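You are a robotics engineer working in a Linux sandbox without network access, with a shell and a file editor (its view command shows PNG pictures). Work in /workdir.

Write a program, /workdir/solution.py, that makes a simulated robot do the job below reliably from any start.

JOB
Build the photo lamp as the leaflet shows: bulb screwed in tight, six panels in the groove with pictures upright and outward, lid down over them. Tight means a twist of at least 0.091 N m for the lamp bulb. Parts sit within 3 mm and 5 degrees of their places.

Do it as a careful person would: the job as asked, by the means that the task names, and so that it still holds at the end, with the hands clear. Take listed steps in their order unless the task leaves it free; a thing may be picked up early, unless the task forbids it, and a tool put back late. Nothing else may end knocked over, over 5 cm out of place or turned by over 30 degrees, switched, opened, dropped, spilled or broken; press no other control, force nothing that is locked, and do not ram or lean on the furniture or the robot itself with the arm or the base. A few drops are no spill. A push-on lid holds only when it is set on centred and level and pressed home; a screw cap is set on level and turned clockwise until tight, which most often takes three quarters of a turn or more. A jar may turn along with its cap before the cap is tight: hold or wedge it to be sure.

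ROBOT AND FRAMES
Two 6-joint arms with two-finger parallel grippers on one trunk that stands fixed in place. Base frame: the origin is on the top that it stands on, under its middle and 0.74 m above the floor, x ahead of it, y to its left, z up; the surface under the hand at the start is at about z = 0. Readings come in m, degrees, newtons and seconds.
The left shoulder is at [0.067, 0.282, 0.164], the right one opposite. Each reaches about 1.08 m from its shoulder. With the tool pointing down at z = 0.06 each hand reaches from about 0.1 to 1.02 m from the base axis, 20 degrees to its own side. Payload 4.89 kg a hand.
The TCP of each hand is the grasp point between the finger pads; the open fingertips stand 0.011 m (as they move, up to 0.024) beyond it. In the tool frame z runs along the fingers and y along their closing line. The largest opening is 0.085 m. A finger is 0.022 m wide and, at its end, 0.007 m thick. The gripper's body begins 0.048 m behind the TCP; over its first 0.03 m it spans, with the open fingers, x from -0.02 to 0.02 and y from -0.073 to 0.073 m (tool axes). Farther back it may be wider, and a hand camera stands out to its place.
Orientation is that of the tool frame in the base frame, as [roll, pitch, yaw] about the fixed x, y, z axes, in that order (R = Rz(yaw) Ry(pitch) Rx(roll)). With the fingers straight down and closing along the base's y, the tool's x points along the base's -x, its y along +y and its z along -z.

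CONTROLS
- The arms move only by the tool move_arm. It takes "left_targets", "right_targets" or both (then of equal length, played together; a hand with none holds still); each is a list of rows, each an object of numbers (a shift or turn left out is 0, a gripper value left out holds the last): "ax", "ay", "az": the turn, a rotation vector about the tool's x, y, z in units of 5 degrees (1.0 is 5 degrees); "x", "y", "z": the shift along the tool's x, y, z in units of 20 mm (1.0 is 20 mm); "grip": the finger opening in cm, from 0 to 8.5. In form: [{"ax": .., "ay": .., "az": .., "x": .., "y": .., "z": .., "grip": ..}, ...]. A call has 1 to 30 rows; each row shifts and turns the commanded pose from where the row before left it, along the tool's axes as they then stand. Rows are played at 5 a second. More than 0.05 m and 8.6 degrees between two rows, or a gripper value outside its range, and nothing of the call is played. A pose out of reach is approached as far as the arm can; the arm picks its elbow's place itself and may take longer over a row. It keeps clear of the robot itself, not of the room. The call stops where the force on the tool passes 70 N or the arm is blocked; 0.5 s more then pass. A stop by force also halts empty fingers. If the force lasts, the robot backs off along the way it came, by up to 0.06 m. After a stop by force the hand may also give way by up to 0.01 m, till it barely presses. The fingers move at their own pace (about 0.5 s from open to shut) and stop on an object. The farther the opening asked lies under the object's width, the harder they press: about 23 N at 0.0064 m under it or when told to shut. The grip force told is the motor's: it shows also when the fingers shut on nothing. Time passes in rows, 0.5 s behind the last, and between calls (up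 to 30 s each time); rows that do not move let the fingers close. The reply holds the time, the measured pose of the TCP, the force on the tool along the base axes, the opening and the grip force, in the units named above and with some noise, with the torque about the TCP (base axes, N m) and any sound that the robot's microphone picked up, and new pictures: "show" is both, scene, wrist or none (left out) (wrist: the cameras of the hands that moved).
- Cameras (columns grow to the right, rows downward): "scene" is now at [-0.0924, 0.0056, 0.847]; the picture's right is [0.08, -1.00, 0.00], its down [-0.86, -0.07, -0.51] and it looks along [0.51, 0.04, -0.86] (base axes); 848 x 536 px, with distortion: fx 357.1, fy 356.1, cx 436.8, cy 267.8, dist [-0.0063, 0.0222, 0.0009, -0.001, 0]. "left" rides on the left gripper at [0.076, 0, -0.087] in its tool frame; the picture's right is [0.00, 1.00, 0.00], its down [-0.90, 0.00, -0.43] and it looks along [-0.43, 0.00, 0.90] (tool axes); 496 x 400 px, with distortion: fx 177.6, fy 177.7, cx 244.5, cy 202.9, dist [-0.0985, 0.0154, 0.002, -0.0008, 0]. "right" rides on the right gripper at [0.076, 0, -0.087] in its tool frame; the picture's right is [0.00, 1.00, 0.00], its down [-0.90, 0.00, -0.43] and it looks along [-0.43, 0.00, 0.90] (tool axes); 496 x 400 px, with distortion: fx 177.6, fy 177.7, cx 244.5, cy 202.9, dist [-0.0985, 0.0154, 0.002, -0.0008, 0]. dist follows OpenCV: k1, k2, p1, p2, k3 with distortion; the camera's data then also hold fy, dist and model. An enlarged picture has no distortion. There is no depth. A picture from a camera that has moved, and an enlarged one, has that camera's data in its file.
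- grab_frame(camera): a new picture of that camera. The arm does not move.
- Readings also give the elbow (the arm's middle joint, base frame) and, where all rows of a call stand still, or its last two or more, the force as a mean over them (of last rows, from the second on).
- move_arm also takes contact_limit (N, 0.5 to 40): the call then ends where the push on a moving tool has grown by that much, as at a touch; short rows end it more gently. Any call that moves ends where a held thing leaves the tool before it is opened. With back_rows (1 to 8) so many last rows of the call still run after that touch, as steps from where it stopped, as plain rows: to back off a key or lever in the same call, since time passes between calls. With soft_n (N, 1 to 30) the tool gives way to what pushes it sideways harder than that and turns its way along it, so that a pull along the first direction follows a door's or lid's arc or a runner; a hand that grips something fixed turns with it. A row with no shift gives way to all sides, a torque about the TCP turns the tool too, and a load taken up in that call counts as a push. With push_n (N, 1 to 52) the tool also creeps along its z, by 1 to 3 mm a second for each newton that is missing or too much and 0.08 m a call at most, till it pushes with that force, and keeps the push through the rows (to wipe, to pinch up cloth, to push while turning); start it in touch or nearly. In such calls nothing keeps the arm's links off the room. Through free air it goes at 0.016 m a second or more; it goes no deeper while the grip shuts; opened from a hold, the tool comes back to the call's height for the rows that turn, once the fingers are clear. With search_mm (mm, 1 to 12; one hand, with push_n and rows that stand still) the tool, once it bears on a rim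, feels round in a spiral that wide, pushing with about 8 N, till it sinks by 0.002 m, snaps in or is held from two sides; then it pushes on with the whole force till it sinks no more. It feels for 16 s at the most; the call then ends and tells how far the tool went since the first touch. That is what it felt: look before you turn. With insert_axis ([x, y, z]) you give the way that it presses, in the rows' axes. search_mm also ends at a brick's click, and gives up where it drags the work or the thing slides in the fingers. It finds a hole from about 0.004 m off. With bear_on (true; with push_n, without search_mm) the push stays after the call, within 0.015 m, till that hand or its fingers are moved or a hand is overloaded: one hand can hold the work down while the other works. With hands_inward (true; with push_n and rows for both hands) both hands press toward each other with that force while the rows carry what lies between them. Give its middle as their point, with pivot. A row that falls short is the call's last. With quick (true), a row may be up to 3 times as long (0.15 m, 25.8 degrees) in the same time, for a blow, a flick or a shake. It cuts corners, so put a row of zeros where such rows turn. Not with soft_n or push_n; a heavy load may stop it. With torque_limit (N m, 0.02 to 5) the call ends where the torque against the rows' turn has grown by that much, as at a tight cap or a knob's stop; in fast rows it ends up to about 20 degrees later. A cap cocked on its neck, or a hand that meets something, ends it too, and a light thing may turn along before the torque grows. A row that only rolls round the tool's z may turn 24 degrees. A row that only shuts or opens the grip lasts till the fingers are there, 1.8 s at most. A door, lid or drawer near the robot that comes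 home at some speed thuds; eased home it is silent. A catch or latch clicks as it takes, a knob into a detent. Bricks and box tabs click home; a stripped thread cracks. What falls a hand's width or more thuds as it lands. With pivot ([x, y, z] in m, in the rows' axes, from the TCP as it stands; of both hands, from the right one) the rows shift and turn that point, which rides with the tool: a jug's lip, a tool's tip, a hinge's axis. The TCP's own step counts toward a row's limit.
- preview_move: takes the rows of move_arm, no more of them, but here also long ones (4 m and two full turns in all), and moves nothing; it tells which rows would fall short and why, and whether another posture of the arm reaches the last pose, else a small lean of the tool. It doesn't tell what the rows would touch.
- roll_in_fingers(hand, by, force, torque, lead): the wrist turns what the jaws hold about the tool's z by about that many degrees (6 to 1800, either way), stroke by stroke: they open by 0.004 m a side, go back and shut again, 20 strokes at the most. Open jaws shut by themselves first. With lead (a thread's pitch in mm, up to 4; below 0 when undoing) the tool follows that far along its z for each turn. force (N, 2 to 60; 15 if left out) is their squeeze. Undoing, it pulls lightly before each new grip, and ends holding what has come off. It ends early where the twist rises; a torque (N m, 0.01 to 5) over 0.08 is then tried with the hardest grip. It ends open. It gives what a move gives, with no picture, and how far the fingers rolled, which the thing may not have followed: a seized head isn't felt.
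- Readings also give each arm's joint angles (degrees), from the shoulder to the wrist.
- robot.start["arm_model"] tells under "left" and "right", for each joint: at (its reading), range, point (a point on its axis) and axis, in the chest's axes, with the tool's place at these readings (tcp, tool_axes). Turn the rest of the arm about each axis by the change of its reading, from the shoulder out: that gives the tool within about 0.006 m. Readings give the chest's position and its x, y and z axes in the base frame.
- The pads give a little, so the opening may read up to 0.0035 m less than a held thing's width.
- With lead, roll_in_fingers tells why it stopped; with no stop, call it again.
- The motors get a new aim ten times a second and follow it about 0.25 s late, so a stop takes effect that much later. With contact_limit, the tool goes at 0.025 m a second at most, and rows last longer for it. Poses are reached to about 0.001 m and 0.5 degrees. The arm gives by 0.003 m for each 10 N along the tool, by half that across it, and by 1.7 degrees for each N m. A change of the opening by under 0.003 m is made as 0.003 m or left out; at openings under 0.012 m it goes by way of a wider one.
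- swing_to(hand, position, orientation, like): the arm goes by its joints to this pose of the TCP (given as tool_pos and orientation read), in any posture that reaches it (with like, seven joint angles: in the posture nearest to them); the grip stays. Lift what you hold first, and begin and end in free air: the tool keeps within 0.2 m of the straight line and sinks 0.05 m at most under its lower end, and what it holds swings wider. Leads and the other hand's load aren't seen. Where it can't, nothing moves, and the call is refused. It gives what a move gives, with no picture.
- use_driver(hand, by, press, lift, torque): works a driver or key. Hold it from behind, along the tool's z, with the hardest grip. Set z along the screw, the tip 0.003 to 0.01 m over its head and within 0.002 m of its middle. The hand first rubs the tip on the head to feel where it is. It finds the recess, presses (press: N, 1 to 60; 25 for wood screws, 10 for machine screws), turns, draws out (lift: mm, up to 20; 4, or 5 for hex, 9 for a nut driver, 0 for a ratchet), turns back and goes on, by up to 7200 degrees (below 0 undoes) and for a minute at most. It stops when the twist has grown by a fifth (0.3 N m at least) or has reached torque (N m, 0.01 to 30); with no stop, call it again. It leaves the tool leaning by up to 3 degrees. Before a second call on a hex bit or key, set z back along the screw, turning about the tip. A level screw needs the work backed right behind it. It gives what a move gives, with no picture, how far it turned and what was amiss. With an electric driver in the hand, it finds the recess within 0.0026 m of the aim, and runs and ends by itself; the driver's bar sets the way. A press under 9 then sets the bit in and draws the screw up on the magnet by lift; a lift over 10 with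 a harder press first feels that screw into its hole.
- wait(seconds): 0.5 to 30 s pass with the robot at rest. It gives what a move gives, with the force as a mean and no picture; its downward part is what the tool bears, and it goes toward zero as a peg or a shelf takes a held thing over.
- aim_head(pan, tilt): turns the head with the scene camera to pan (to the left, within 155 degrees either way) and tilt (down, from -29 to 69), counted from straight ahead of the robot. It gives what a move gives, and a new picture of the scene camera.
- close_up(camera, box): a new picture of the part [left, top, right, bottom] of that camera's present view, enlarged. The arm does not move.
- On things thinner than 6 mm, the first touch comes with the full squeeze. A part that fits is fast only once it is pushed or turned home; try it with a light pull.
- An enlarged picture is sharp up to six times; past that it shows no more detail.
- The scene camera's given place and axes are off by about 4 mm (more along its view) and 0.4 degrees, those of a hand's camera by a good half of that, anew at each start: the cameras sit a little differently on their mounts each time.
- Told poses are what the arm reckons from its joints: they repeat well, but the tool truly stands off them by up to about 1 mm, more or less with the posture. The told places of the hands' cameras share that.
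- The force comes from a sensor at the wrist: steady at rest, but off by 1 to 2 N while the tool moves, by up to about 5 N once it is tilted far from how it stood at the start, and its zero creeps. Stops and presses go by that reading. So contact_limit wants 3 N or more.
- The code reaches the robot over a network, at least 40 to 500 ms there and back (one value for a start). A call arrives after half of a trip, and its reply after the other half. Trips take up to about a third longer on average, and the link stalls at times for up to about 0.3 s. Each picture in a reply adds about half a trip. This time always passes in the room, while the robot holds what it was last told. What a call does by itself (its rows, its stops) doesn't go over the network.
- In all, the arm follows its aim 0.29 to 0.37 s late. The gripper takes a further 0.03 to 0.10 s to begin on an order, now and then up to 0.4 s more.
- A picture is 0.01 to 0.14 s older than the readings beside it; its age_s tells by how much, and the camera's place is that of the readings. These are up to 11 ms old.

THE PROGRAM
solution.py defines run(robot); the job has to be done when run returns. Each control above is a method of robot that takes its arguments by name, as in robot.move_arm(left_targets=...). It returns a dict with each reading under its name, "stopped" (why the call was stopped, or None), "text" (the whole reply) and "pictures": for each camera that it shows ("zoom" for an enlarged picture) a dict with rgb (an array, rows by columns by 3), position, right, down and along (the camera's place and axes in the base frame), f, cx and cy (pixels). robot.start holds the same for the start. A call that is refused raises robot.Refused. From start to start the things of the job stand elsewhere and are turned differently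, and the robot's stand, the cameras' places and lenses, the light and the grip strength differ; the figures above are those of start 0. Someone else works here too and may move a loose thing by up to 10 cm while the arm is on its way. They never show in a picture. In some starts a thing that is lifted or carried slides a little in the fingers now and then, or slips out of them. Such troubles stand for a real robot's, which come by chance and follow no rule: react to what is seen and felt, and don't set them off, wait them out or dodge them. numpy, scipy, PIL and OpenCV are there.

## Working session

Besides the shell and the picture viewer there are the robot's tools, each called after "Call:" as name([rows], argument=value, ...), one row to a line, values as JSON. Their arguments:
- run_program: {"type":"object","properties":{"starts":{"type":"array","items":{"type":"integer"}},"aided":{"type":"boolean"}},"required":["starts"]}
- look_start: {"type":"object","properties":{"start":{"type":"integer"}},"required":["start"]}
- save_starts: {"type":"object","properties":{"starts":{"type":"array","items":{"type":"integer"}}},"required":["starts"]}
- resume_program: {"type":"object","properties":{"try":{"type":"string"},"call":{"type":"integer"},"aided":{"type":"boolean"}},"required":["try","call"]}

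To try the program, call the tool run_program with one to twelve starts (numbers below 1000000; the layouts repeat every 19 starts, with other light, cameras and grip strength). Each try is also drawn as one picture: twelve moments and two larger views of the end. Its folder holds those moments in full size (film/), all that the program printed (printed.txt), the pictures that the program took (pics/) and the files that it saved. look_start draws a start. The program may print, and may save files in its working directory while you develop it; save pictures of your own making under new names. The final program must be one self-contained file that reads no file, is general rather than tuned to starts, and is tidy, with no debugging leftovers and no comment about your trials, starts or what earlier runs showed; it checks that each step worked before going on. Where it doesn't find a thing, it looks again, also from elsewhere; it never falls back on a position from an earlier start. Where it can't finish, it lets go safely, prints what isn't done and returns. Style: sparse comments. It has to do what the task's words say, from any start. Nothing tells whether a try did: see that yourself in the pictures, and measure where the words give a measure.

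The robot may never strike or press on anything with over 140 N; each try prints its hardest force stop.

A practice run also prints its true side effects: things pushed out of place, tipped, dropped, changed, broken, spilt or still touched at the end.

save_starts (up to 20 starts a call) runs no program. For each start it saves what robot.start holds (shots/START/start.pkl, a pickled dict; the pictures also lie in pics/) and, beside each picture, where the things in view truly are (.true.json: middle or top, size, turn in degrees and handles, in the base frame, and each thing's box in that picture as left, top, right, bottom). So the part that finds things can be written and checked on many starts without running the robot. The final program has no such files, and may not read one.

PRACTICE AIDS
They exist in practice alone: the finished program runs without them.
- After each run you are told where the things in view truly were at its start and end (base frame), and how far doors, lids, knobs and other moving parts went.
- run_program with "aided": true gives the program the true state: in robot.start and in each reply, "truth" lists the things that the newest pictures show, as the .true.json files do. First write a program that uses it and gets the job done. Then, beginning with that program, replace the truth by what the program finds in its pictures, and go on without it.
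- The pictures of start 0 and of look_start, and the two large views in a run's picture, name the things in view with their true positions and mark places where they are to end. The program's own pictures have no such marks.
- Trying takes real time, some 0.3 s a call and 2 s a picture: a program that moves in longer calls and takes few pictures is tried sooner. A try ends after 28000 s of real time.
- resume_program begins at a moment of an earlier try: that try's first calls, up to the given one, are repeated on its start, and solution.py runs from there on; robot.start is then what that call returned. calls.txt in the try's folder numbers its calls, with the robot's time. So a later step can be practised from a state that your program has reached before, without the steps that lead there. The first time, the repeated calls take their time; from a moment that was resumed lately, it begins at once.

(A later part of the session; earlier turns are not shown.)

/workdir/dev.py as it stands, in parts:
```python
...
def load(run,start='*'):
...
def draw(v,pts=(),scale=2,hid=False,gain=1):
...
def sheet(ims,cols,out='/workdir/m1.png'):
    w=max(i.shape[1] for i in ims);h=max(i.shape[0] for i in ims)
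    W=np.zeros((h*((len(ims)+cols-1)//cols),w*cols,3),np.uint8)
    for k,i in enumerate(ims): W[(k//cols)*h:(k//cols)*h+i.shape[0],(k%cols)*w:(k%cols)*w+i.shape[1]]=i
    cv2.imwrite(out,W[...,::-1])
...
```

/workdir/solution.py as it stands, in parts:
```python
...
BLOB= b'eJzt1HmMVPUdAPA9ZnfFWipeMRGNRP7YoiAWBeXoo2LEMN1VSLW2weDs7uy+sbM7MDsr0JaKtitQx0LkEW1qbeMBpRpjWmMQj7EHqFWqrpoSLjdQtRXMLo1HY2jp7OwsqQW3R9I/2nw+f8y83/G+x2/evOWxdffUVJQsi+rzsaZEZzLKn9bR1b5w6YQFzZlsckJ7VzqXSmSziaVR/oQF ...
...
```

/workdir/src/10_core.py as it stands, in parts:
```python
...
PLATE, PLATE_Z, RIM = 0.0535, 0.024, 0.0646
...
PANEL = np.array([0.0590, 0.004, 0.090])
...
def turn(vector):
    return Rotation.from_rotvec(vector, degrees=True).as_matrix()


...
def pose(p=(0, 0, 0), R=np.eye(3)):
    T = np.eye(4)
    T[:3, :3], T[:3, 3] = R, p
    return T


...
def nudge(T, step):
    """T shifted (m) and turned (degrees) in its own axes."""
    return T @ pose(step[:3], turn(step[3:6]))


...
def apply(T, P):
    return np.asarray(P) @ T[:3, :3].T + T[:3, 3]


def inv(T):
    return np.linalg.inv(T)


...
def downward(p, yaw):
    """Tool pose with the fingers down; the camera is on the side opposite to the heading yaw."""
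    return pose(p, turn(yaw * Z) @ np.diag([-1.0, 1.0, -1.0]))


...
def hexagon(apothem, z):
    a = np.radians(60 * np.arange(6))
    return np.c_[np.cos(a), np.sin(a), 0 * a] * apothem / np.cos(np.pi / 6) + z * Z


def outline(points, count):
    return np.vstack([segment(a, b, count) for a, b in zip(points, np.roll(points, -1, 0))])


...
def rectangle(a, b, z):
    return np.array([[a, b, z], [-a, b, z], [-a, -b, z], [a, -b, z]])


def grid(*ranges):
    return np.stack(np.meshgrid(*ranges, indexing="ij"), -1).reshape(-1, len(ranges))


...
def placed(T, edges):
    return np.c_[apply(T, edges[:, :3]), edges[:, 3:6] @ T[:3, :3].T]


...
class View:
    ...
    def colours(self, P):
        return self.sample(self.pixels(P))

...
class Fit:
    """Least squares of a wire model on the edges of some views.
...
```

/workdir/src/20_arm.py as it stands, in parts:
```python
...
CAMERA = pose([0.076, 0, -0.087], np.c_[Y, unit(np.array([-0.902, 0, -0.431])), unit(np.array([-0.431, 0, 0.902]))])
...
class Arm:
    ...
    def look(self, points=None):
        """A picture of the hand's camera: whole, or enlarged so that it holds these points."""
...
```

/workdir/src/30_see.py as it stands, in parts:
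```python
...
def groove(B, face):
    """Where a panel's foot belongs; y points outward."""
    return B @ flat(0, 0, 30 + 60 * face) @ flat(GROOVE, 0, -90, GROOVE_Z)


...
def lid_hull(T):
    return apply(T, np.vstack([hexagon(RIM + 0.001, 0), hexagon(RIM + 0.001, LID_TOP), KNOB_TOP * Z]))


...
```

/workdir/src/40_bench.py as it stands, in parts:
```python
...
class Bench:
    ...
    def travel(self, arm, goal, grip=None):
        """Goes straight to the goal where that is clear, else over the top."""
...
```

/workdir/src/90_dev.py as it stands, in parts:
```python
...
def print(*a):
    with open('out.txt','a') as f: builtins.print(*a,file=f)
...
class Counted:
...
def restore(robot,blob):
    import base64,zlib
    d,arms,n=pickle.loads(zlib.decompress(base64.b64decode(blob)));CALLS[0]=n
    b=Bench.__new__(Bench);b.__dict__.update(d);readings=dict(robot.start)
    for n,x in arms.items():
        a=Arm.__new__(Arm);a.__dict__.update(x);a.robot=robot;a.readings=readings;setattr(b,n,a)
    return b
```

```bash
cd /workdir; cat src/40_bench.py src/50_bulb.py
```

```text
# ---------------------------------------------------------------- the bench

MAST = beads([0, 0, 0], [0, 0, 0.8], 0.045)
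PANEL_BALLS = np.vstack([beads([-0.0275, 0, z], [0.0275, 0, z], 0.004) for z in (0.004, 0.03, 0.06, 0.088)])
BULB_BALLS = beads(0.01 * Z, DOME * Z, BULB_R)
LID_BALLS = np.vstack([np.c_[outline(hexagon(r, 0.006), 5)[:, :3], np.full(30, 0.008)] for r in (0.03, 0.06)]
                      + [[0, 0, 0.022, 0.014]])
BASE_BALLS = np.c_[outline(hexagon(0.055, 0.012), 5)[:, :3], np.full(30, 0.012)]
LOOKOUTS = [(0.33, -0.2), (0.33, 0.1), (0.3, -0.38), (0.42, -0.05), (0.25, -0.05)]
HIGH = 0.38


class Bench:
    """Keeps track of the things on the bench and moves the arms among them."""

    def __init__(self, robot):
        readings = dict(robot.start)
        self.left, self.right = (Arm(robot, name, readings) for name in ("left", "right"))
        self.base = self.board = self.lid = self.bulb = self.leaflet = self.switch = None
        self.waiting = list(range(len(HOLDERS)))
        self.filled = []
        self.bulb_in = False

    def other(self, arm):
        return self.right if arm is self.left else self.left

    def panels(self):
        waiting = [holder(self.board, k) for k in self.waiting] if self.board is not None else []
        return waiting + [groove(self.base, face) for face in self.filled]

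    def bulb_pose(self):
        return self.base @ pose(BULB_HOME * Z) if self.bulb_in else self.bulb

    def obstacles(self, arm, beside=None):
        """Balls that fill all the arm must keep off; the other hand is at `beside`, else where it is now."""
        other = self.other(arm)
        beside = other.aim if beside is None else beside
        parts = [MAST, other.body(beside), carried(beside, self.fingers(other))]
        things = [(self.base, BASE_BALLS), (self.lid, LID_BALLS), (self.bulb_pose(), BULB_BALLS)]
        parts += [carried(T, balls) for T, balls in things + [(T, PANEL_BALLS) for T in self.panels()] if T is not None]
        if self.leaflet is not None:
            points = leaflet_points(self.leaflet, 0.025)
            parts.append(np.c_[points, np.full(len(points), 0.012)])
        return np.vstack(parts)

    @staticmethod
    def fingers(arm):
        balls = {"panel": PANEL_BALLS, "bulb": BULB_BALLS, "lid": LID_BALLS}
        return FINGERS if arm.load is None else np.vstack([FINGERS, carried(arm.held, balls[arm.load])])

    @staticmethod
    def berth(arm):
        return downward([0.60, 0.28 * arm.side, HIGH], -60 * arm.side)

    def fits(self, arm, poses, margin=0.004):
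        """Whether the arm can stand at all these poses while the other one is parked."""
        obstacles = self.obstacles(arm, self.berth(self.other(arm)))
        return all(arm.reaches(T, 2) and arm.room(T, obstacles).min() > margin for T in poses)

    def travel(self, arm, goal, grip=None):
        """Goes straight to the goal where that is clear, else over the top."""
        arm.rebase()
        obstacles, extra, start = self.obstacles(arm), self.fingers(arm), arm.aim
        need = np.minimum(np.minimum(arm.room(start, obstacles, extra), arm.room(goal, obstacles, extra)) - 0.003, 0.015)

        def raised(T, z):
            return shifted(T, max(z - T[2, 3], 0) * Z)

        ways = [[]] + [[raised(start, z), raised(goal, z)] for z in (0.16, 0.22, 0.3, HIGH)]
        ways += [[raised(start, z), downward([x, 0.1 * arm.side, z], 0), raised(goal, z)]
                 for z, x in ((0.24, 0.3), (HIGH, 0.4))]
        for stops in ways:
            poses = arm.way([start, *stops, goal])
            if poses and all(np.all(arm.room(T, obstacles, extra) > need) for T in poses):
                return arm.play(poses, grip)
        raise Trouble(f"the {arm.name} arm has no clear way to {goal[:3, 3].round(3)}")

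    def park(self, arm):
        if gap(arm.aim, self.berth(arm))[0] > 0.01:
            self.travel(arm, self.berth(arm))

    def go(self, arm, goal, grip=None):
        self.park(self.other(arm))
        self.travel(arm, goal, grip)

    def look(self, arm, points=None, *, past=()):
        """A picture that knows what the tall things and the hand's load hide, but for those named in `past`."""
        view = arm.look(points)
        if "load" not in past and arm.load is not None:
            view.own.append({"panel": panel_hull, "bulb": bulb_hull, "lid": lid_hull}[arm.load](view.tool @ arm.held))
        return self.screen(view, past)

    def screen(self, view, past=()):
        view.hidden = []
        if "panels" not in past:
            view.hidden += [panel_hull(T, 0.003, 0.016) for T in self.panels()]
        if "bulb" not in past and self.bulb_pose() is not None:
            view.hidden.append(bulb_hull(self.bulb_pose()))
        return view

    def overviews(self, arm):
        """Whole pictures of the bench, from one place after another."""
        for x, y in LOOKOUTS:
            spot = downward([x, y, 0.35], 0)
            if self.fits(arm, [spot]):
                self.go(arm, spot)
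                yield self.look(arm, past=("panels", "bulb"))

    def mask(self, view, but=None):
        """Hides the known things in a picture, so that the others stand out."""
        hulls = {"base": (self.base, base_hull), "board": (self.board, board_hull), "lid": (self.lid, lid_hull),
                 "leaflet": (self.leaflet, leaflet_points)}
        view.hidden += [hull(T) for name, (T, hull) in hulls.items() if T is not None and name != but]
        return view

    def survey(self):
        for arm in (self.left, self.right):
            arm.move(shifted(arm.aim, (HIGH - arm.aim[2, 3]) * Z), step=0.04)
        finders = {"leaflet": find_leaflet, "base": find_base, "board": find_board, "lid": find_lid}
        for view in self.overviews(self.right):
            for name, find in finders.items():
                if getattr(self, name) is None:
                    setattr(self, name, find(self.mask(view)))
            missing = [name for name in finders if getattr(self, name) is None]
            if not missing:
                return
        raise Trouble("can't find the " + " or the ".join(missing))

    def search(self, arm, name, find):
        for view in self.overviews(arm):
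            found = find(self.mask(view, name))
            if found is not None:
                return found
        raise Trouble(f"can't find the {name}")

    def accept_base(self, view, B, **how):
        """Takes over the base's pose if the picture shows it near B."""
        before = self.base
        self.base = same_way(B, before, 60)
        B, fit = fit_base(self.screen(view), self.base, **how)
        print("base", (B - before)[:2, 3] * 1000, heading(B[:3, 0]), fit.share, fit.count)
        found = fit.share > 0.55 and fit.count > 20
        self.base = B if found else before
        return found

    def see_base(self, arm, view=None):
        """Measures the base from where the hand is; tells whether it could do so without moving."""
        view = view or self.look(arm, base_hull(self.base))
        if self.accept_base(view, self.base, slack=(0.0007, 0.0007, 0.7), reaches=(3, 2)):
            return True
        if self.accept_base(view, nearest_match(self.screen(view), self.base, base_outline(self.base, view.eye), brightness)):
            return True
        for view in self.overviews(arm):
            for B in base_guesses(self.mask(view, "base")):
                if self.accept_base(view, B):
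                    return False
        raise Trouble("can't find the base")

    def see_board(self, arm):
        """Measures the panel board from where the hand is; tells whether it was where it had been."""
        D, fit = track_board(self.look(arm, board_hull(self.board)), self.board)
        print("board", D[:2, 3], heading(D[:3, 0]), fit.share, fit.count)
        if fit.share > 0.45 and fit.count > 20:
            self.board = D
            return True
        self.board = self.search(arm, "board", find_board)
        return False

    def calibrate(self, arm):
        """Looks at the base from four sides to learn how the camera sits, and where the switch is."""
        for _ in range(4):
            if arm.calibrated:
                return
            views, bases = [], []
            ahead = -arm.side * arm.solve(downward(self.base[:3, 3] + 0.15 * Z, 0))[0][0]
            for yaw, z in ((-135, 0.17), (-45, 0.135), (45, 0.17), (135, 0.135)):
                spots = [downward(self.base[:3, 3] + z * Z, ahead + yaw) @ pose([0.02, 0, -up]) for up in (0, 0.04, 0.08)]
                spot = next((T for T in spots if self.fits(arm, [T], 0.012)), None)
                if spot is None:
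                    continue
                self.go(arm, spot, 0.085)
                view = self.look(arm, base_hull(self.base))
                B = find_base(view, (self.base[:3, 3], 0.11))
                if B is None:
                    self.base = same_way(self.search(arm, "base", find_base), self.base, 60)
                    break
                self.base = same_way(B, self.base, 60)
                views.append(view)
                bases.append(self.base)
            if len(views) >= 3:
                mount, base, miss = calibrate(views, bases)
                print("calibrated", arm.name, mount, base[:3, 3], heading(base[:3, 0]), miss)
                if miss < 0.8:
                    arm.mount, arm.calibrated, self.base = mount, True, base
                    self.switch = switch_face(views, base)
        if not arm.calibrated:
            raise Trouble(f"can't calibrate the {arm.name} camera on the base")


# ---------------------------------------------------------------- the bulb

# Tool poses in the bulb's axes.
ACROSS = [pose([-0.0135, 0, 0.023], np.c_[-side * Z, side * Y, X]) for side in (1, -1)]
FROM_DOME = pose(0.0605 * Z, np.c_[X, -Y, -Z])
BULB_OPENING = 0.038
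TIGHT = 0.12


def close_on(arm, name, T, width):
    """Shuts the fingers on a thing that should be this wide."""
    arm.grip(0.0)
    if abs(arm.width - width) > max(0.002, 0.15 * width):
        raise Trouble(f"the fingers missed the {name}")
    arm.load, arm.held = name, inv(arm.tool) @ T


def check_hold(arm, width):
    if arm.width < 0.6 * width:
        raise Trouble(f"the {arm.load} slipped out of the fingers")


def let_go(arm, opening):
    arm.grip(opening)
    arm.load = arm.held = None


def backed(T, distance):
    return T @ pose(-distance * Z)


def bulb_near(bench, arm, spot):
    """Has a close look at a spot; gives the bulb's pose if it is there."""
    stands = [downward(spot * [1, 1, 0] + 0.15 * Z, yaw) @ pose([-0.02, 0, -up])
              for up in (0, 0.08) for yaw in (0, 45, -45, 90, -90, 135)]
    stand = next((T for T in stands if bench.fits(arm, [T], 0.01)), None)
    if stand is None:
        return None
    bench.go(arm, stand, 0.085)
    score, T = find_bulb(bench.look(arm, spot + corners([-0.055, -0.055, -0.02], [0.055, 0.055, 0.06])), spot)
    print("bulb near", spot, score, T[:3, 3], T[:3, 2])
    return T if score > 0.55 else None


def locate_bulb(bench):
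    bench.bulb = None
    for view in bench.overviews(bench.right):
        bench.mask(view, "lid")
        guesses = sorted((find_bulb(view, spot) for spot in white_spots(view)), key=lambda guess: -guess[0])
        print("bulb guesses", [(round(s, 2), T[:3, 3]) for s, T in guesses])
        for score, T in guesses[:2]:
            if score > 0.45:
                bench.bulb = bulb_near(bench, bench.right, apply(T, 0.04 * Z))
                if bench.bulb is not None:
                    return
    raise Trouble("can't find the bulb")


def stands_upright(bulb):
    return bulb[2, 2] > 0.7


def bulb_grasps(bulb):
    if stands_upright(bulb):
        return [downward(apply(bulb, 0.055 * Z), yaw) for yaw in (0, 45, -45, 90, -90, 135, -135, 180)]
    level = lying_bulb(apply(bulb, 0.04 * Z), heading(bulb[:3, 2]))
    return [level @ G @ pose(-tilt * 0.0002 * Z, turn(side * tilt * Y)) for tilt in (0, 15, 25) for G in ACROSS for side in (1, -1)]


def pick_bulb(bench):
    """Takes the bulb by its dome if it stands, else across its neck; gives the arm that holds it."""
    locate_bulb(bench)
    options = [(arm, k) for arm in (bench.right, bench.left) for k, T in enumerate(bulb_grasps(bench.bulb))
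               if bench.fits(arm, [T, shifted(T, 0.06 * Z), shifted(T, 0.12 * Z)])]
    if not options:
        raise Trouble("the bulb is out of reach")
    arm, k = options[0]
    views = []
    for height in (0.10, 0.055):
        bench.go(arm, shifted(bulb_grasps(bench.bulb)[k], height * Z), 0.085)
        views.append(bench.look(arm, bulb_hull(bench.bulb), past=("bulb",)))
        slack = [0.003, 0.003, 0.003, 2, 2] if stands_upright(bench.bulb) else [0.005, 0.003, 0.003, 4, 0.5]
        bench.bulb, fit = fit_bulb(views, bench.bulb, slack, (14, 7, 3))
        print("bulb fit", fit.x, fit.share, apply(bench.bulb, 0.033 * Z), bench.bulb[:3, 2])
        if fit.good[-1].sum() < 0.5 * fit.seen[-1].sum():
            raise Trouble("the bulb has moved")
    grasp = bulb_grasps(bench.bulb)[k]
    arm.move(shifted(grasp, 0.035 * Z), BULB_OPENING)
    if arm.feel(grasp, 6.0) and gap(arm.tool, grasp)[0] > 0.004:
        raise Trouble("something is in the way of the fingers at the bulb")
    close_on(arm, "bulb", bench.bulb, 2 * BULB_R)
    bench.bulb = None
    arm.move(shifted(grasp, 0.06 * Z), step=0.01)
    check_hold(arm, 2 * BULB_R)
    return arm


def see_held_bulb(bench, arm, watchers, slack):
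    T = arm.tool @ arm.held
    views = [bench.look(watcher, bulb_hull(T), past=("load", "panels")) for watcher in watchers]
    for view in views[1:]:
        view.hidden += views[0].own
    T, fit = fit_bulb(views, T, slack, (14, 7, 3))
    print("held bulb", fit.x, fit.share, fit.count)
    if fit.share > 0.5:
        arm.held = inv(arm.tool) @ T


def hand_over(bench, giver):
    """The other hand takes the bulb by its dome; gives that arm."""
    taker = bench.other(giver)
    slant = turn(-45 * taker.side * X) @ flat(0, 0, 90 * taker.side)[:3, :3]
    tool = np.linalg.inv(giver.held)[:3, :3]
    giver.held = giver.held @ flat(0, 0, heading(tool[:, 2]))
    for place in grid([0.30, 0.25, 0.35], [-0.05, -0.12], [0.16, 0.2, 0.26]):
        T = pose(place, slant)
        if bench.fits(giver, [T @ inv(giver.held)], 0.012) and bench.fits(taker, [T @ FROM_DOME, backed(T @ FROM_DOME, 0.07)], 0.012):
            break
    else:
        raise Trouble("there is no room to pass the bulb to the other hand")
    bench.go(giver, T @ inv(giver.held))
    bench.travel(taker, backed(T @ FROM_DOME, 0.06), 0.085)
    check_hold(giver, 2 * BULB_R)
    see_held_bulb(bench, giver, (giver, taker), [0.002, 0.0005, 0.003, 0.5, 4])
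    T = giver.tool @ giver.held
    taker.move(backed(T @ FROM_DOME, 0.03), BULB_OPENING)
    taker.move(backed(T @ FROM_DOME, 0.008), step=0.008)
    taker.settle(T @ FROM_DOME, 0.004)
    close_on(taker, "bulb", T, 2 * BULB_R)
    let_go(giver, BULB_OPENING)
    giver.move(backed(giver.aim, 0.06), step=0.015)
    see_held_bulb(bench, taker, (taker, giver), [0.001, 0.0005, 0.001, 0.5, 2])
    return taker


def free_arc(bench, arm, z):
    """The longest clockwise turn (first yaw, degrees) that the hand can make over the socket."""
    ahead = -arm.side * arm.solve(downward(bench.base[:3, 3] + z * Z, 0))[0][0]
    obstacles = bench.obstacles(arm, bench.berth(bench.other(arm)))
    best, run = [], []
    for yaw in ahead + np.arange(160, -161, -10):
        T = downward(bench.base[:3, 3] + z * Z, yaw)
        run = run + [yaw] if arm.reaches(T, 2) and arm.room(T, obstacles).min() > 0.008 else []
        best = max(best, run, key=len)
    if len(best) < 7:
        raise Trouble("there is no room to turn the hand over the socket")
    return best[0], min(best[0] - best[-1], 240)


def helix(start, centre, degrees, step):
    """Poses that turn clockwise about an upright axis and follow the thread down."""
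    turns = np.linspace(0, degrees, int(np.ceil(degrees / step)) + 1)[1:]
    return [flat(*centre[:2], -a, -PITCH * a / 360) @ pose(-centre * [1, 1, 0]) @ start for a in turns]


def start_thread(bench, arm):
    """Sets the held bulb into the socket and gives it its first turn."""
    def tool_for(z):
        axis = arm.held[:3, 2]
        level = turn(angle(axis, -Z) * unit(np.cross(axis, -Z) + 1e-12))
        R = downward(Z, yaw)[:3, :3] @ level
        return pose(bench.base[:3, 3] + z * Z - R @ arm.held[:3, 3], R)

    for _ in range(4):
        yaw, arc = free_arc(bench, arm, 0.09)
        bench.go(arm, tool_for(SOCKET_Z + 0.02))
        check_hold(arm, 2 * BULB_R)
        if bench.see_base(arm) and gap(arm.aim, tool_for(SOCKET_Z + 0.02))[0] < 0.005:
            break
    see_held_bulb(bench, arm, (arm,), [0.0005, 0.0003, 0.002, 0.3, 2])
    arm.move(tool_for(SOCKET_Z + 0.008), step=0.006)
    arm.settle(tool_for(SOCKET_Z + 0.003))
    arm.feel(shifted(arm.aim, -0.014 * Z), 4.0, 0.001)
    print("tip", (arm.tool @ arm.held)[:3, 3], bench.base[:3, 3])
    if (arm.tool @ arm.held)[2, 3] > SOCKET_Z - 0.003:
        raise Trouble("the bulb does not enter the socket")
    arm.move(shifted(arm.aim, -0.001 * Z))
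    arm.follow(helix(arm.aim, bench.base[:3, 3], arc, 8), torque_limit=0.09)
    tip = (arm.tool @ arm.held)[2, 3]
    let_go(arm, BULB_OPENING)
    bench.bulb_in = True
    return tip


def tighten(arm):
    """Presses the base down through the bulb and turns on in small steps; gives the twist reached."""
    arm.move(shifted(arm.aim, -0.002 * Z))
    twists = [0.0]
    for _ in range(24):
        arm.follow(route(arm.aim, arm.aim @ flat(0, 0, 2.5), swing=1.3))
        twists.append(arm.read("ft_torque")[2])
        if twists[-1] > 0.22:
            break
    print("twists", twists)
    return np.mean(sorted(twists)[-3:])


def screw_tight(bench, arm, tip):
    for _ in range(10):
        yaw, arc = free_arc(bench, arm, 0.08)
        grasp = downward(bench.base[:3, 3] + (tip + 0.051) * Z, yaw)
        arm.play(arm.way([arm.aim, shifted(grasp, 0.004 * Z)]))
        arm.rebase()
        arm.settle(grasp)
        idle = arm.read("ft_torque")[2]
        close_on(arm, "bulb", bench.base @ pose(tip * Z), 2 * BULB_R)
        arm.move(shifted(arm.aim, -0.001 * Z))
        stopped = arm.follow(route(arm.aim, arm.aim @ flat(0, 0, arc / 2)) + route(arm.aim @ flat(0, 0, arc / 2), arm.aim @ flat(0, 0, arc)), torque_limit=0.07)
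        tip = (arm.tool @ arm.held)[2, 3]
        tight = stopped and tip < BULB_HOME + 0.002 and tighten(arm) - idle > TIGHT
        let_go(arm, BULB_OPENING)
        if tight:
            arm.move(shifted(arm.aim, 0.06 * Z))
            return
    raise Trouble("the bulb does not get tight")


def fit_the_bulb(bench):
    arm = pick_bulb(bench)
    if abs(arm.held[2, 2]) < 0.7:
        arm = hand_over(bench, arm)
    screw_tight(bench, arm, start_thread(bench, arm))
```

```bash
cd /workdir; cat src/60_panels.py src/70_lid.py src/90_dev.py build.sh brief.sh dev.py; cat exp.py
```

```text
# ---------------------------------------------------------------- the panels

# Tool poses in a panel's axes, the upright ones first.
PANEL_GRASPS = [downward(0.085 * Z, yaw) @ pose(R=turn(tilt * Y)) for tilt in (0, 12, -12, 22, -22, 30, -30) for yaw in (0, 180)]
PANEL_OPENING = 0.025
DEPTH = PLATE_Z - GROOVE_Z
OVER = 0.105


def plan_panel(bench, face):
    """An arm, a holder and a grasp that suit both the holder and the groove."""
    for margin in (0.012, 0.004):
        for arm in (bench.left, bench.right):
            for G in PANEL_GRASPS:
                def fits(T):
                    return bench.fits(arm, [shifted(T @ G, z * Z) for z in (0, 0.05, OVER)], margin)

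                if fits(groove(bench.base, face)):
                    for k in sorted(bench.waiting, key=lambda k: (HOLDERS[k][0], -HOLDERS[k][1])):
                        if fits(holder(bench.board, k)):
                            return arm, k, G
    raise Trouble("no panel can be brought to the groove")


def pick_panel(bench, arm, k, G):
    for _ in range(5):
        hover = shifted(holder(bench.board, k) @ G, 0.045 * Z)
        bench.go(arm, hover, PANEL_OPENING)
        if bench.see_board(arm) and gap(hover, shifted(holder(bench.board, k) @ G, 0.045 * Z))[0] < 0.005:
            break
    grasp = holder(bench.board, k) @ G
    arm.settle(shifted(grasp, 0.035 * Z))
    if arm.feel(grasp @ inv(arm.tool) @ arm.aim):
        arm.move(hover)
        raise Trouble("something is in the way of the fingers at the panel")
    close_on(arm, "panel", holder(bench.board, k), PANEL[1])
    arm.held = inv(G) @ pose((grasp - arm.tool)[2, 3] * Z)
    bench.waiting.remove(k)
    out, up = shifted(arm.aim, 0.02 * Z), shifted(arm.aim, (OVER + 0.003) * Z)
    aside = shifted(up, -0.027 * np.sign(HOLDERS[k][0] + 0.001) * bench.board[:3, 0])
    arm.play(route(arm.aim, out, step=0.005) + route(out, up, step=0.02) + route(up, aside, step=0.015))
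    check_hold(arm, PANEL[1])
    view = bench.look(arm, apply(arm.tool @ arm.held, corners([-0.045, -0.01, 0], [0.045, 0.01, 0.05])), past=("load", "panels"))
    arm.held = inv(view.tool) @ panel_sideways(view, view.tool @ arm.held)
    see_foot(arm, view)


def see_foot(arm, view):
    """Gives how far the panel's foot lay off where it was thought to be."""
    check_hold(arm, PANEL[1])
    T = view.tool @ arm.held
    found = panel_foot(view, T)
    print("held panel", None if found is None else (inv(T) @ found)[0, 3] * 1000)
    if found is None:
        return 0.0
    arm.held = inv(view.tool) @ found
    return gap(T, found)[0]


def seat_panel(bench, arm, face):
    def tool_for(height, offset=(0, 0)):
        return groove(bench.base, face) @ pose([*offset, height]) @ inv(arm.held)

    def foot():
        return (inv(groove(bench.base, face)) @ arm.tool @ arm.held)[:3, 3]

    def measure():
        view = bench.look(arm, np.vstack([base_hull(bench.base), apply(arm.tool @ arm.held, corners([-0.045, 0, 0], [0.045, 0, 0.02]))]))
        see_foot(arm, view)
        return bench.see_base(arm, view)

    def come_down():
        for _ in range(5):
            bench.go(arm, tool_for(OVER))
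            if measure() and gap(arm.aim, tool_for(OVER))[0] < 0.004:
                break
        arm.settle(tool_for(OVER - 0.008))
        if arm.feel(tool_for(DEPTH + 0.01) @ inv(arm.tool) @ arm.aim):
            raise Trouble("something is in the panel's way")

    come_down()
    for offset in [(0, 0), (0, 0), (0, 0.0005), (0, -0.0005), (0.001, 0), (-0.001, 0)]:
        if not measure():
            come_down()
            continue
        for height in (0.006, 0.0035, 0.0015):
            arm.settle(tool_for(DEPTH + height, offset))
            print("foot", foot() * 1000)
        arm.feel(shifted(arm.aim, -(DEPTH + 0.004) * Z), 4.0, 0.001)
        print("foot after", foot() * 1000)
        if foot()[2] < 0.006:
            let_go(arm, 0.02)
            bench.filled.append(face)
            arm.move(shifted(arm.aim, 0.05 * Z), step=0.01)
            return
        arm.move(shifted(arm.aim, (DEPTH + 0.01 - foot()[2]) * Z))
    raise Trouble("a panel does not enter the groove")


def fit_a_panel(bench):
    face = next(face for face in (bench.switch + np.array([3, 2, 4, 1, 5, 0])) % 6 if face not in bench.filled)
    arm, k, G = plan_panel(bench, face)
    print("PANEL", face, arm.name, k, turn_of(G[:3, :3]))
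    pick_panel(bench, arm, k, G)
    seat_panel(bench, arm, face)


# ---------------------------------------------------------------- the lid

# Tool poses in the lid's axes, the upright ones first.
LID_GRASPS = [pose(KNOB_GRIP * Z) @ downward(np.zeros(3), yaw) @ pose(R=turn(tilt * Y)) @ pose(-(0.016 + 0.0001 * abs(tilt)) * Z)
              for KNOB_GRIP in (0.0215,) for tilt in (0, 10, -10, 18, -18, 26, -26, 34, -34) for yaw in range(0, 360, 30)]
LID_OPENING = 0.05


def pick_lid(bench):
    arm = bench.right
    bench.lid = bench.search(arm, "lid", find_lid)
    G = next(G for G in LID_GRASPS if bench.fits(arm, [shifted(bench.lid @ G, z * Z) for z in (0, 0.06, 0.12)], 0.004))
    views = []
    for height in (0.12, 0.06):
        bench.go(arm, shifted(bench.lid @ G, height * Z), LID_OPENING)
        views.append(bench.look(arm, lid_hull(bench.lid)))
        bench.lid, fit = fit_lid(views, bench.lid, reaches=(20, 10, 4, 2))
        print("lid", fit.x, fit.share, bench.lid[:3, 3], bench.lid[:3, 2])
    grasp = bench.lid @ G
    arm.move(backed(grasp, 0.03))
    arm.feel(grasp)
    close_on(arm, "lid", bench.lid, 2 * KNOB_R)
    bench.lid = None
    arm.move(shifted(arm.aim, 0.06 * Z), step=0.01)
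    return arm



import pickle, builtins, os, traceback
LOG=[];CALLS=[0];NOW={}
def print(*a):
    with open('out.txt','a') as f: builtins.print(*a,file=f)
np.set_printoptions(precision=4,suppress=True,linewidth=200,legacy='1.25')
def show(arm,tag=''):
    L=arm.readings;h=arm.name
    extra=[l[:150] for l in L['text'].split('\n') if l and not l.startswith(('left_','right_','time','chest','head pan','stops so','truth','left joints allow','right joints allow','stopped'))]
    print('  #%d'%CALLS[0],tag,h[0],'t',L['time'],L[h+'_tool_pos'],'err',np.round((arm.tool-arm.aim)[:3,3]*1000,1),np.round(turn_of(arm.tool[:3,:3]@arm.aim[:3,:3].T),1),'F',L[h+'_wrist_force'],'T',L[h+'_ft_torque'][2],'w',L[h+'_grip_width'],L[h+'_gripper_force'],(L['stopped'] or '')[:150],extra or '')
_follow,_look,_grip=Arm.follow,Bench.look,Arm.grip
def follow(self,*a,**k):
    r=_follow(self,*a,**k);show(self,'go');return r
def grip(self,*a,**k):
    r=_grip(self,*a,**k);show(self,'grip');return r
def look(self,arm,*a,**k):
    v=_look(self,arm,*a,**k)
    d=dict(v.__dict__);d['rgb']=v.rgb.astype(np.uint8);d['hand']=arm.name;d['mount']=arm.mount.copy();d['width']=arm.width;d['held']=arm.held
    d['state']={k:(list(x) if isinstance(x,list) else x) for k,x in self.__dict__.items() if k not in('left','right')}
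    print('  look',len(LOG),arm.name);LOG.append(1)
    with open('views.pkl','ab') as f: pickle.dump(d,f)
    return v
Arm.follow,Bench.look,Arm.grip=follow,look,grip
class Counted:
    def __init__(s,r): s.r=r;s.start=r.start;s.Refused=r.Refused
    def __getattr__(s,n):
        f=getattr(s.r,n)
        def g(*a,**k):
            CALLS[0]+=1;return f(*a,**k)
        return g
def checkpoint(bench,tag=''):
    d={k:v for k,v in bench.__dict__.items() if k not in('left','right')}
    arms={a.name:{k:v for k,v in a.__dict__.items() if k not in('robot','readings')} for a in (bench.left,bench.right)}
    pickle.dump((d,arms,CALLS[0]),open(f'state{CALLS[0]}.pkl','wb'));print('CHECKPOINT',CALLS[0],tag)
def restore(robot,blob):
    import base64,zlib
    d,arms,n=pickle.loads(zlib.decompress(base64.b64decode(blob)));CALLS[0]=n
    b=Bench.__new__(Bench);b.__dict__.update(d);readings=dict(robot.start)
    for n,x in arms.items():
        a=Arm.__new__(Arm);a.__dict__.update(x);a.robot=robot;a.readings=readings;setattr(b,n,a)
    return b
#!/bin/bash
# build.sh exp.py [state.pkl]
cd /workdir; cat src/[1-8]*.py src/90_dev.py > solution.py
if [ -n "$2" ]; then python - "$2" >> solution.py <<'P'
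import sys,pickle,base64,zlib
d,arms,n=pickle.load(open(sys.argv[1],'rb'))
for a in arms.values(): a['lens']['rgb']=a['lens']['rgb']*0
print('BLOB=',base64.b64encode(zlib.compress(pickle.dumps((d,arms,n)))))
P
fi
cat $1 >> solution.py; python -m py_compile solution.py
#!/bin/bash
# brief.sh [dir]: the program's own prints, compact
d=${1:-$(ls -d /workdir/runs/* | tail -1)}; echo $d
cut -c1-200 $d/out.txt | grep -v "^  [#l]" | tr '\n' ';' | sed 's/PANEL/\nPANEL/g; s/  */ /g; s/\([0-9]\.[0-9][0-9][0-9]\)[0-9]*/\1/g; s/foot \[[^]]*\];foot \[[^]]*\];foot \[/foot [/g'; echo
import pickle,glob,sys
for f in sorted(glob.glob('/workdir/src/[1-8]*.py')): exec(compile(open(f).read(),f,'exec'))
np.set_printoptions(precision=4,suppress=True,linewidth=200,legacy='1.25')
def load(run,start='*'):
    d=glob.glob(f'/workdir/runs/{int(run):03d}_start{start}')[0]
    out=[]
    with open(d+'/views.pkl','rb') as f:
        while True:
            try: s=pickle.load(f)
            except EOFError: break
            v=View.__new__(View);v.own=[];v.__dict__.update(s);v.rgb=v.rgb.astype(np.float32);out.append(v)
    return out
def draw(v,pts=(),scale=2,hid=False,gain=1):
    im=cv2.resize(np.clip(v.rgb*gain,0,255).astype(np.uint8),None,fx=scale,fy=scale,interpolation=cv2.INTER_CUBIC)
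    if hid:
        m=cv2.resize(v.cover(v.own+v.hidden),None,fx=scale,fy=scale,interpolation=cv2.INTER_NEAREST)>0
        im[m]=im[m]*0.7+np.array([0,0,70])
    for P,col in pts:
        if len(P):
          for u in (v.pixels(np.asarray(P)[:,:3])+.5)*scale-.5: cv2.circle(im,(int(np.clip(u[0],-9e3,9e3)*16),int(np.clip(u[1],-9e3,9e3)*16)),20,col,-1,cv2.LINE_AA,4)
    return im
def fitpts(f,E,i=0):
    return [(E[f.good[i]],(0,255,0)),(E[f.seen[i]&~f.good[i]],(255,0,0))]
def sheet(ims,cols,out='/workdir/m1.png'):
    w=max(i.shape[1] for i in ims);h=max(i.shape[0] for i in ims)
    W=np.zeros((h*((len(ims)+cols-1)//cols),w*cols,3),np.uint8)
    for k,i in enumerate(ims): W[(k//cols)*h:(k//cols)*h+i.shape[0],(k%cols)*w:(k%cols)*w+i.shape[1]]=i
    cv2.imwrite(out,W[...,::-1])
def plot(x,y,marks=(),top=.08,w=1200,h=120):
    im=np.full((h,w,3),255,np.uint8);u=(x-x[0])/(x[-1]-x[0])*(w-1);v=h-1-np.clip(y/top,0,1)*(h-2)
    cv2.polylines(im,[np.c_[u,v].astype(np.int32)],False,(0,0,0))
    for m in marks: cv2.circle(im,(int(u[m]),int(v[m])),4,(255,0,0),-1)
    return im
def run(robot):
    robot=Counted(robot);b=restore(robot,BLOB)
    try:
        for k in range(6):
            fit_a_panel(b);checkpoint(b,'panel')
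        b.go(b.left,downward(b.base[:3,3]+[.03,0,.2],0),.085);b.look(b.left,base_hull(b.base,.1))
        arm=pick_lid(b);checkpoint(b,'lid');b.look(arm,lid_hull(arm.tool@arm.held))
        T=pose([.33,-.12,.33],turn([75,0,0]));b.travel(arm,T@flat(0,0,0)@inv(arm.held))
        b.travel(b.left,downward([.33,.1,.33],-90)@pose(R=turn(0*Y))@pose(R=turn(60*Y)))
        b.look(b.left);b.look(b.left,lid_hull(T))
    except Exception: print(traceback.format_exc())
```

```bash
cd /workdir; cat > t5.py <<'E'
from dev import *
V=load(14);print(len(V))
for v in V[-7:]: print(v.hand,v.rgb.shape)
def fit(im,w=620):
    return cv2.resize(im,(w,int(im.shape[0]*w/im.shape[1])))
sheet([fit(draw(v,scale=1,gain=1.2)) for v in [V[-7],V[-5],V[-4],V[-3],V[-2],V[-1]]],3)
E
python t5.py; ls start0/pics
```

```text
33
left (394, 496, 3)
right (400, 496, 3)
right (394, 496, 3)
right (394, 496, 3)
right (394, 496, 3)
left (400, 496, 3)
left (394, 496, 3)
000_left.json
000_left.png
000_right.json
000_right.png
000_scene.json
000_scene.png
```

View /workdir/m1.png

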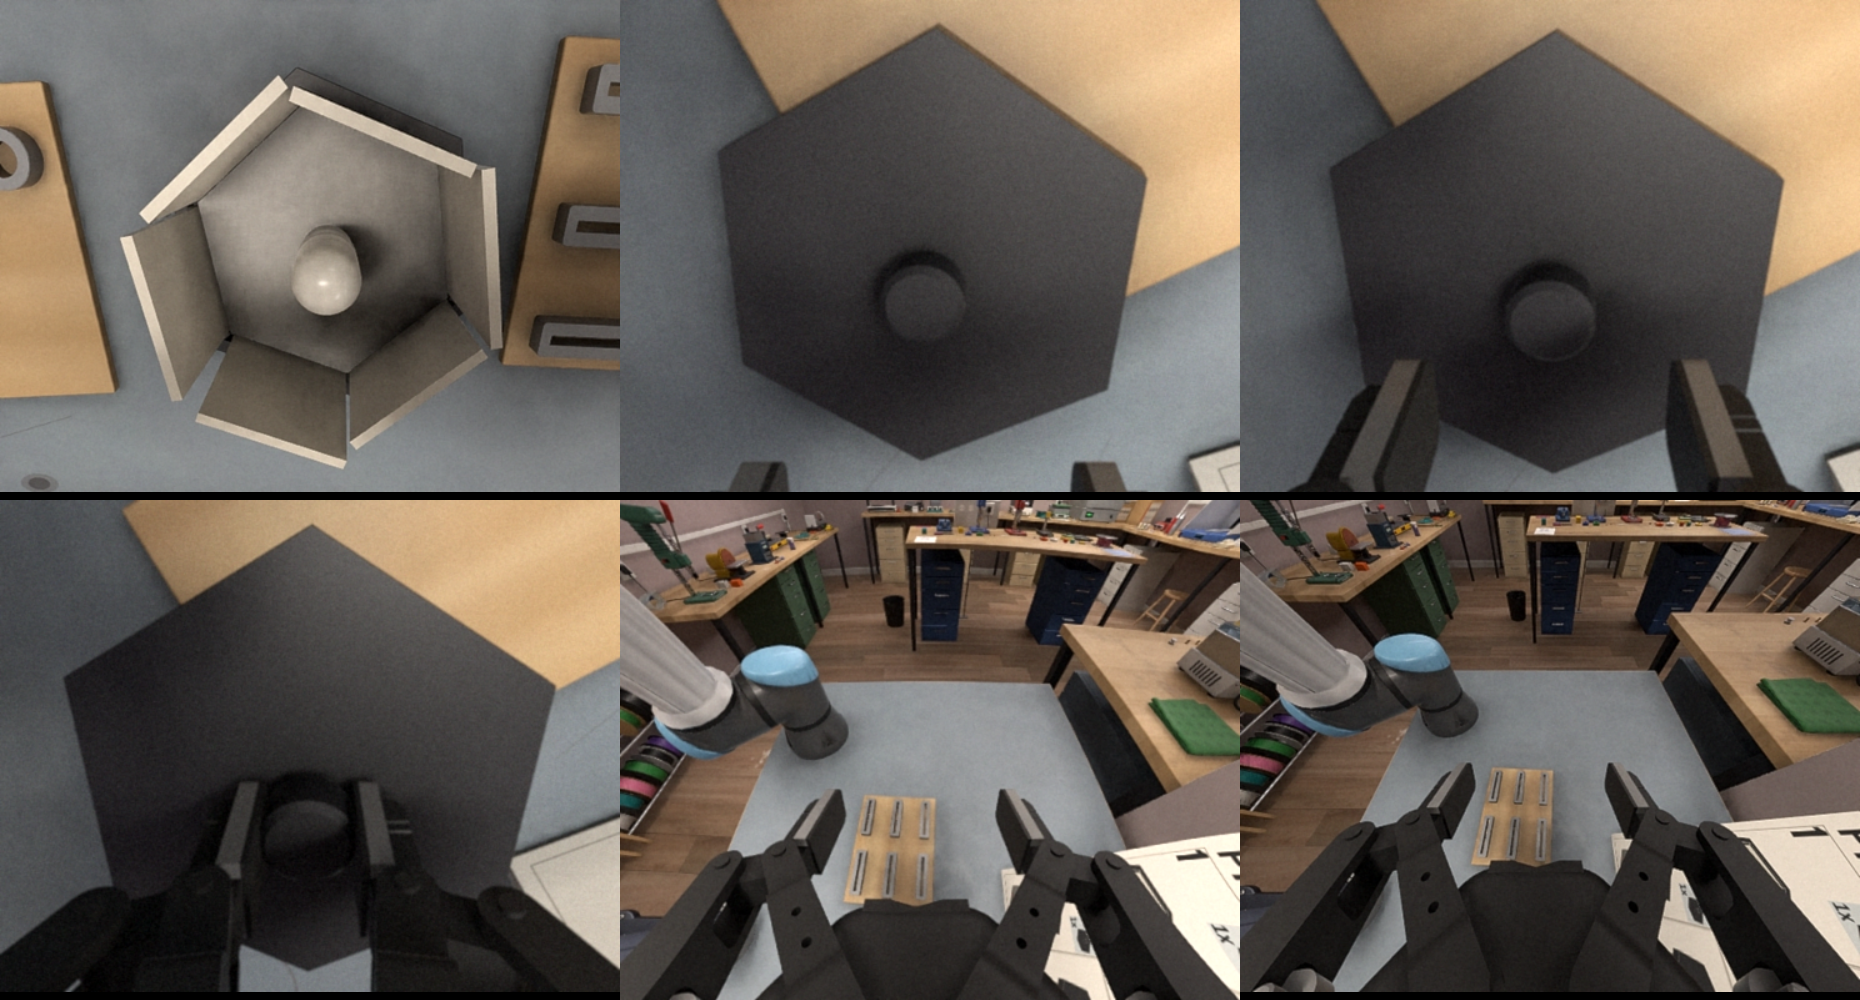

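```bash
cd /workdir; cat > exp.py <<'E'
def run(robot):
    robot=Counted(robot);b=restore(robot,BLOB);arm=b.right
    try:
        T=pose([.33,-.12,.30],turn([75,0,0]));b.travel(arm,T@inv(arm.held))
        for tilt,z in ((-60,.33),(-80,.3)):
            b.travel(b.left,downward([.33,.0,z],-90)@pose(R=turn(tilt*Y)))
            b.look(b.left);b.look(b.left,lid_hull(T))
    except Exception: print(traceback.format_exc())
E
python - <<'E'
from dev import *
for t in (-60,-80,60):
    T=downward([.33,.0,.33],-90)@pose(R=turn(t*Y));print(T[:3,2],(T@CAMERA)[:3,2:])
print(turn([75,0,0])[:,2])
E
./build.sh exp.py runs/014_start4/state229.pkl; tail -5 runs/014_start4/out.txt
```

```text
[ 0.    -0.866 -0.5  ] [[ 0.      0.33  ]
 [-0.997   0.1133]
 [-0.0778  0.3077]]
[ 0.     -0.9848 -0.1736] [[ 0.      0.33  ]
 [-0.9634  0.0989]
 [ 0.2679  0.2703]]
[-0.     0.866 -0.5  ] [[-0.      0.33  ]
 [ 0.5658 -0.0373]
 [-0.8245  0.4393]]
[ 0.     -0.9659  0.2588]
  look 30 right
  #231 go r t 440.4 [0.331, -0.1554, 0.3377] err [ 0.4  0.9 -1.9] [-0.7 -0.1 -0.2] F [-1.5, 1.7, -1.1] T -0.27 w 0.026 24.8  
  #232 go l t 443.0 [0.3293, 0.0992, 0.3303] err [-0.7 -0.8  0.3] [-0.1 -0.4 -0.3] F [0.7, 1.7, -0.6] T 0.0 w 0.0853 0.1  
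  look 31 left
  look 32 left
```

Call:
resume_program(try="014_start4", call=229)

```text
start 4: the program ran to its end; ended at 444 s after 4 calls; force stops 0; side effects: lamp lid is still touched; picture: runs/015_start4/film.png
truly, at the start (base frame, m): photo lamp base middle [0.282, -0.043, 0.02], turned 9.0 degrees; photo panel middle [0.225, 0.204, 0.054], turned -93.0 degrees; photo panel middle [0.278, 0.201, 0.054], turned -93.0 degrees; photo panel middle [0.335, 0.199, 0.054], turned -93.0 degrees; photo panel middle [0.22, 0.104, 0.054], turned -93.0 degrees; photo panel middle [0.273, 0.101, 0.054], turned -93.0 degrees; photo panel middle [0.33, 0.099, 0.054], turned -93.0 degrees; photo lamp lid middle [0.333, -0.374, 0.025], turned 34.0 degrees; lamp bulb middle [0.29, -0.232, 0.022], turned 12.0 degrees; photo lamp leaflet middle [0.554, -0.107, 0.133], turned -93.0 degrees; lid board middle [0.293, -0.279, 0.012], turned -87.0 degrees; folded cleaning cloth middle [0.94, 0.36, 0.13], turned 180.0 degrees
truly, at the end (base frame, m): photo lamp base middle [0.282, -0.044, 0.02], turned 9.0 degrees; photo panel middle [0.273, 0.011, 0.057], turned -170.0 degrees; photo panel middle [0.231, -0.025, 0.057], turned -111.0 degrees; photo panel middle [0.239, -0.079, 0.057], turned -50.0 degrees; photo panel middle [0.324, -0.009, 0.057], turned 129.0 degrees; photo panel middle [0.337, -0.063, 0.057], turned 69.0 degrees; photo panel middle [0.292, -0.101, 0.057], turned 9.0 degrees; photo lamp lid middle [0.329, -0.136, 0.303], turned 24.0 degrees; lamp bulb middle [0.282, -0.044, 0.06], turned 109.0 degrees; photo lamp leaflet middle [0.554, -0.107, 0.133], turned -93.0 degrees; lid board middle [0.293, -0.279, 0.012], turned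 -87.0 degrees; panel board middle [0.275, 0.151, 0.012], turned -93.0 degrees
```

```bash
cd /workdir; cat runs/015_start4/out.txt | cut -c1-250; cat > t5.py <<'E'
from dev import *
V=load(15);print(len(V))
sheet([draw(v,scale=1.8,gain=2.2) for v in V],2)
E
python t5.py
```

```text
  #230 go r t 440.1 [0.3305, -0.1562, 0.3083] err [-0.1  0.1 -1.3] [-0.7  0.  -0.1] F [-1.7, 1.3, -1.7] T -0.28 w 0.026 24.5  
  #231 go l t 442.9 [0.3291, -0.001, 0.3301] err [-0.9 -1.   0.1] [ 0.4 -0.2 -0.1] F [0.8, 1.5, 3.2] T -0.04 w 0.0853 0.1  
  look 0 left
  look 1 left
Traceback (most recent call last):
  File "solution.py", line 1412, in run
    b.travel(b.left,downward([.33,.0,z],-90)@pose(R=turn(tilt*Y)))
    ~~~~~~~~^^^^^^^^^^^^^^^^^^^^^^^^^^^^^^^^^^^^^^^^^^^^^^^^^^^^^^
  File "solution.py", line 883, in travel
    raise Trouble(f"the {arm.name} arm has no clear way to {goal[:3, 3].round(3)}")
<run_path>.Trouble: the left arm has no clear way to [0.33 0.   0.3 ]

2
```

View /workdir/m1.png

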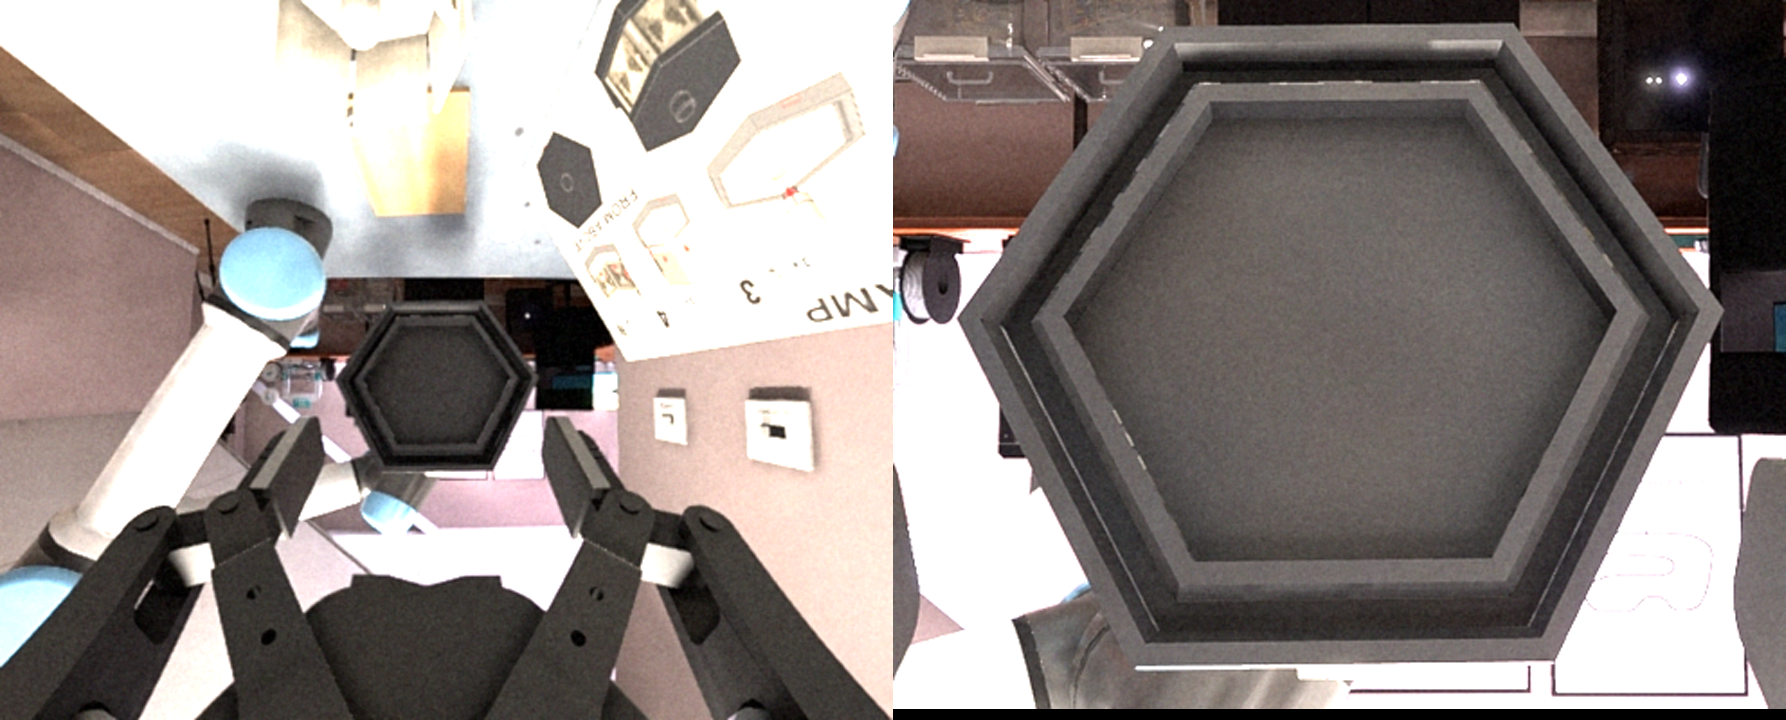

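```bash
cd /workdir; cat > t5.py <<'E'
from dev import *
V=load(15);v=V[1]
s=pickle.load(open('runs/014_start4/state229.pkl','rb'))
T=pose([.33,-.12,.30],turn([75,0,0]))
E=outline(hexagon(RIM,0),16)
f=Fit([v],lambda x,_:(placed(nudge(T,x),E),0),[.005,.005,.005,4,4,4],(20,10,4,2));print(f.x,f.share)
T=nudge(T,f.x)
g=grid(np.arange(-.078,.078,.00016),np.arange(-.07,.07,.00016))
n=len(np.arange(-.078,.078,.00016))
im=v.colours(apply(T,np.c_[g,0*g[:,0]])).reshape(n,-1,3)
im=np.clip(im*3.2,0,255).astype(np.uint8).transpose(1,0,2).copy()
for r in np.arange(.044,.066,.002):
    for sg in (1,-1): cv2.line(im,(n//2-10,int((sg*r+.07)/.00016)),(n//2+(10 if round(r*1000)%10 else 40),int((sg*r+.07)/.00016)),(255,255,0),1)
print('eye in lid',apply(inv(T),v.eye))
W=load(14);w=W[-7];B=w.state['base']
P=np.vstack([outline(apply(groove(B,k),rectangle(PANEL[0]/2,.002,.09)),10)[:,:3] for k in range(6)])
sheet([im,draw(w,[(P,(255,0,0))],scale=2.2)],2)
E
python t5.py
```

```text
[-0.0009 -0.0013 -0.0014 -0.4806  0.2131 -1.0014] 0.9166666666666666
eye in lid [ 0.0013  0.0703 -0.22  ]
```

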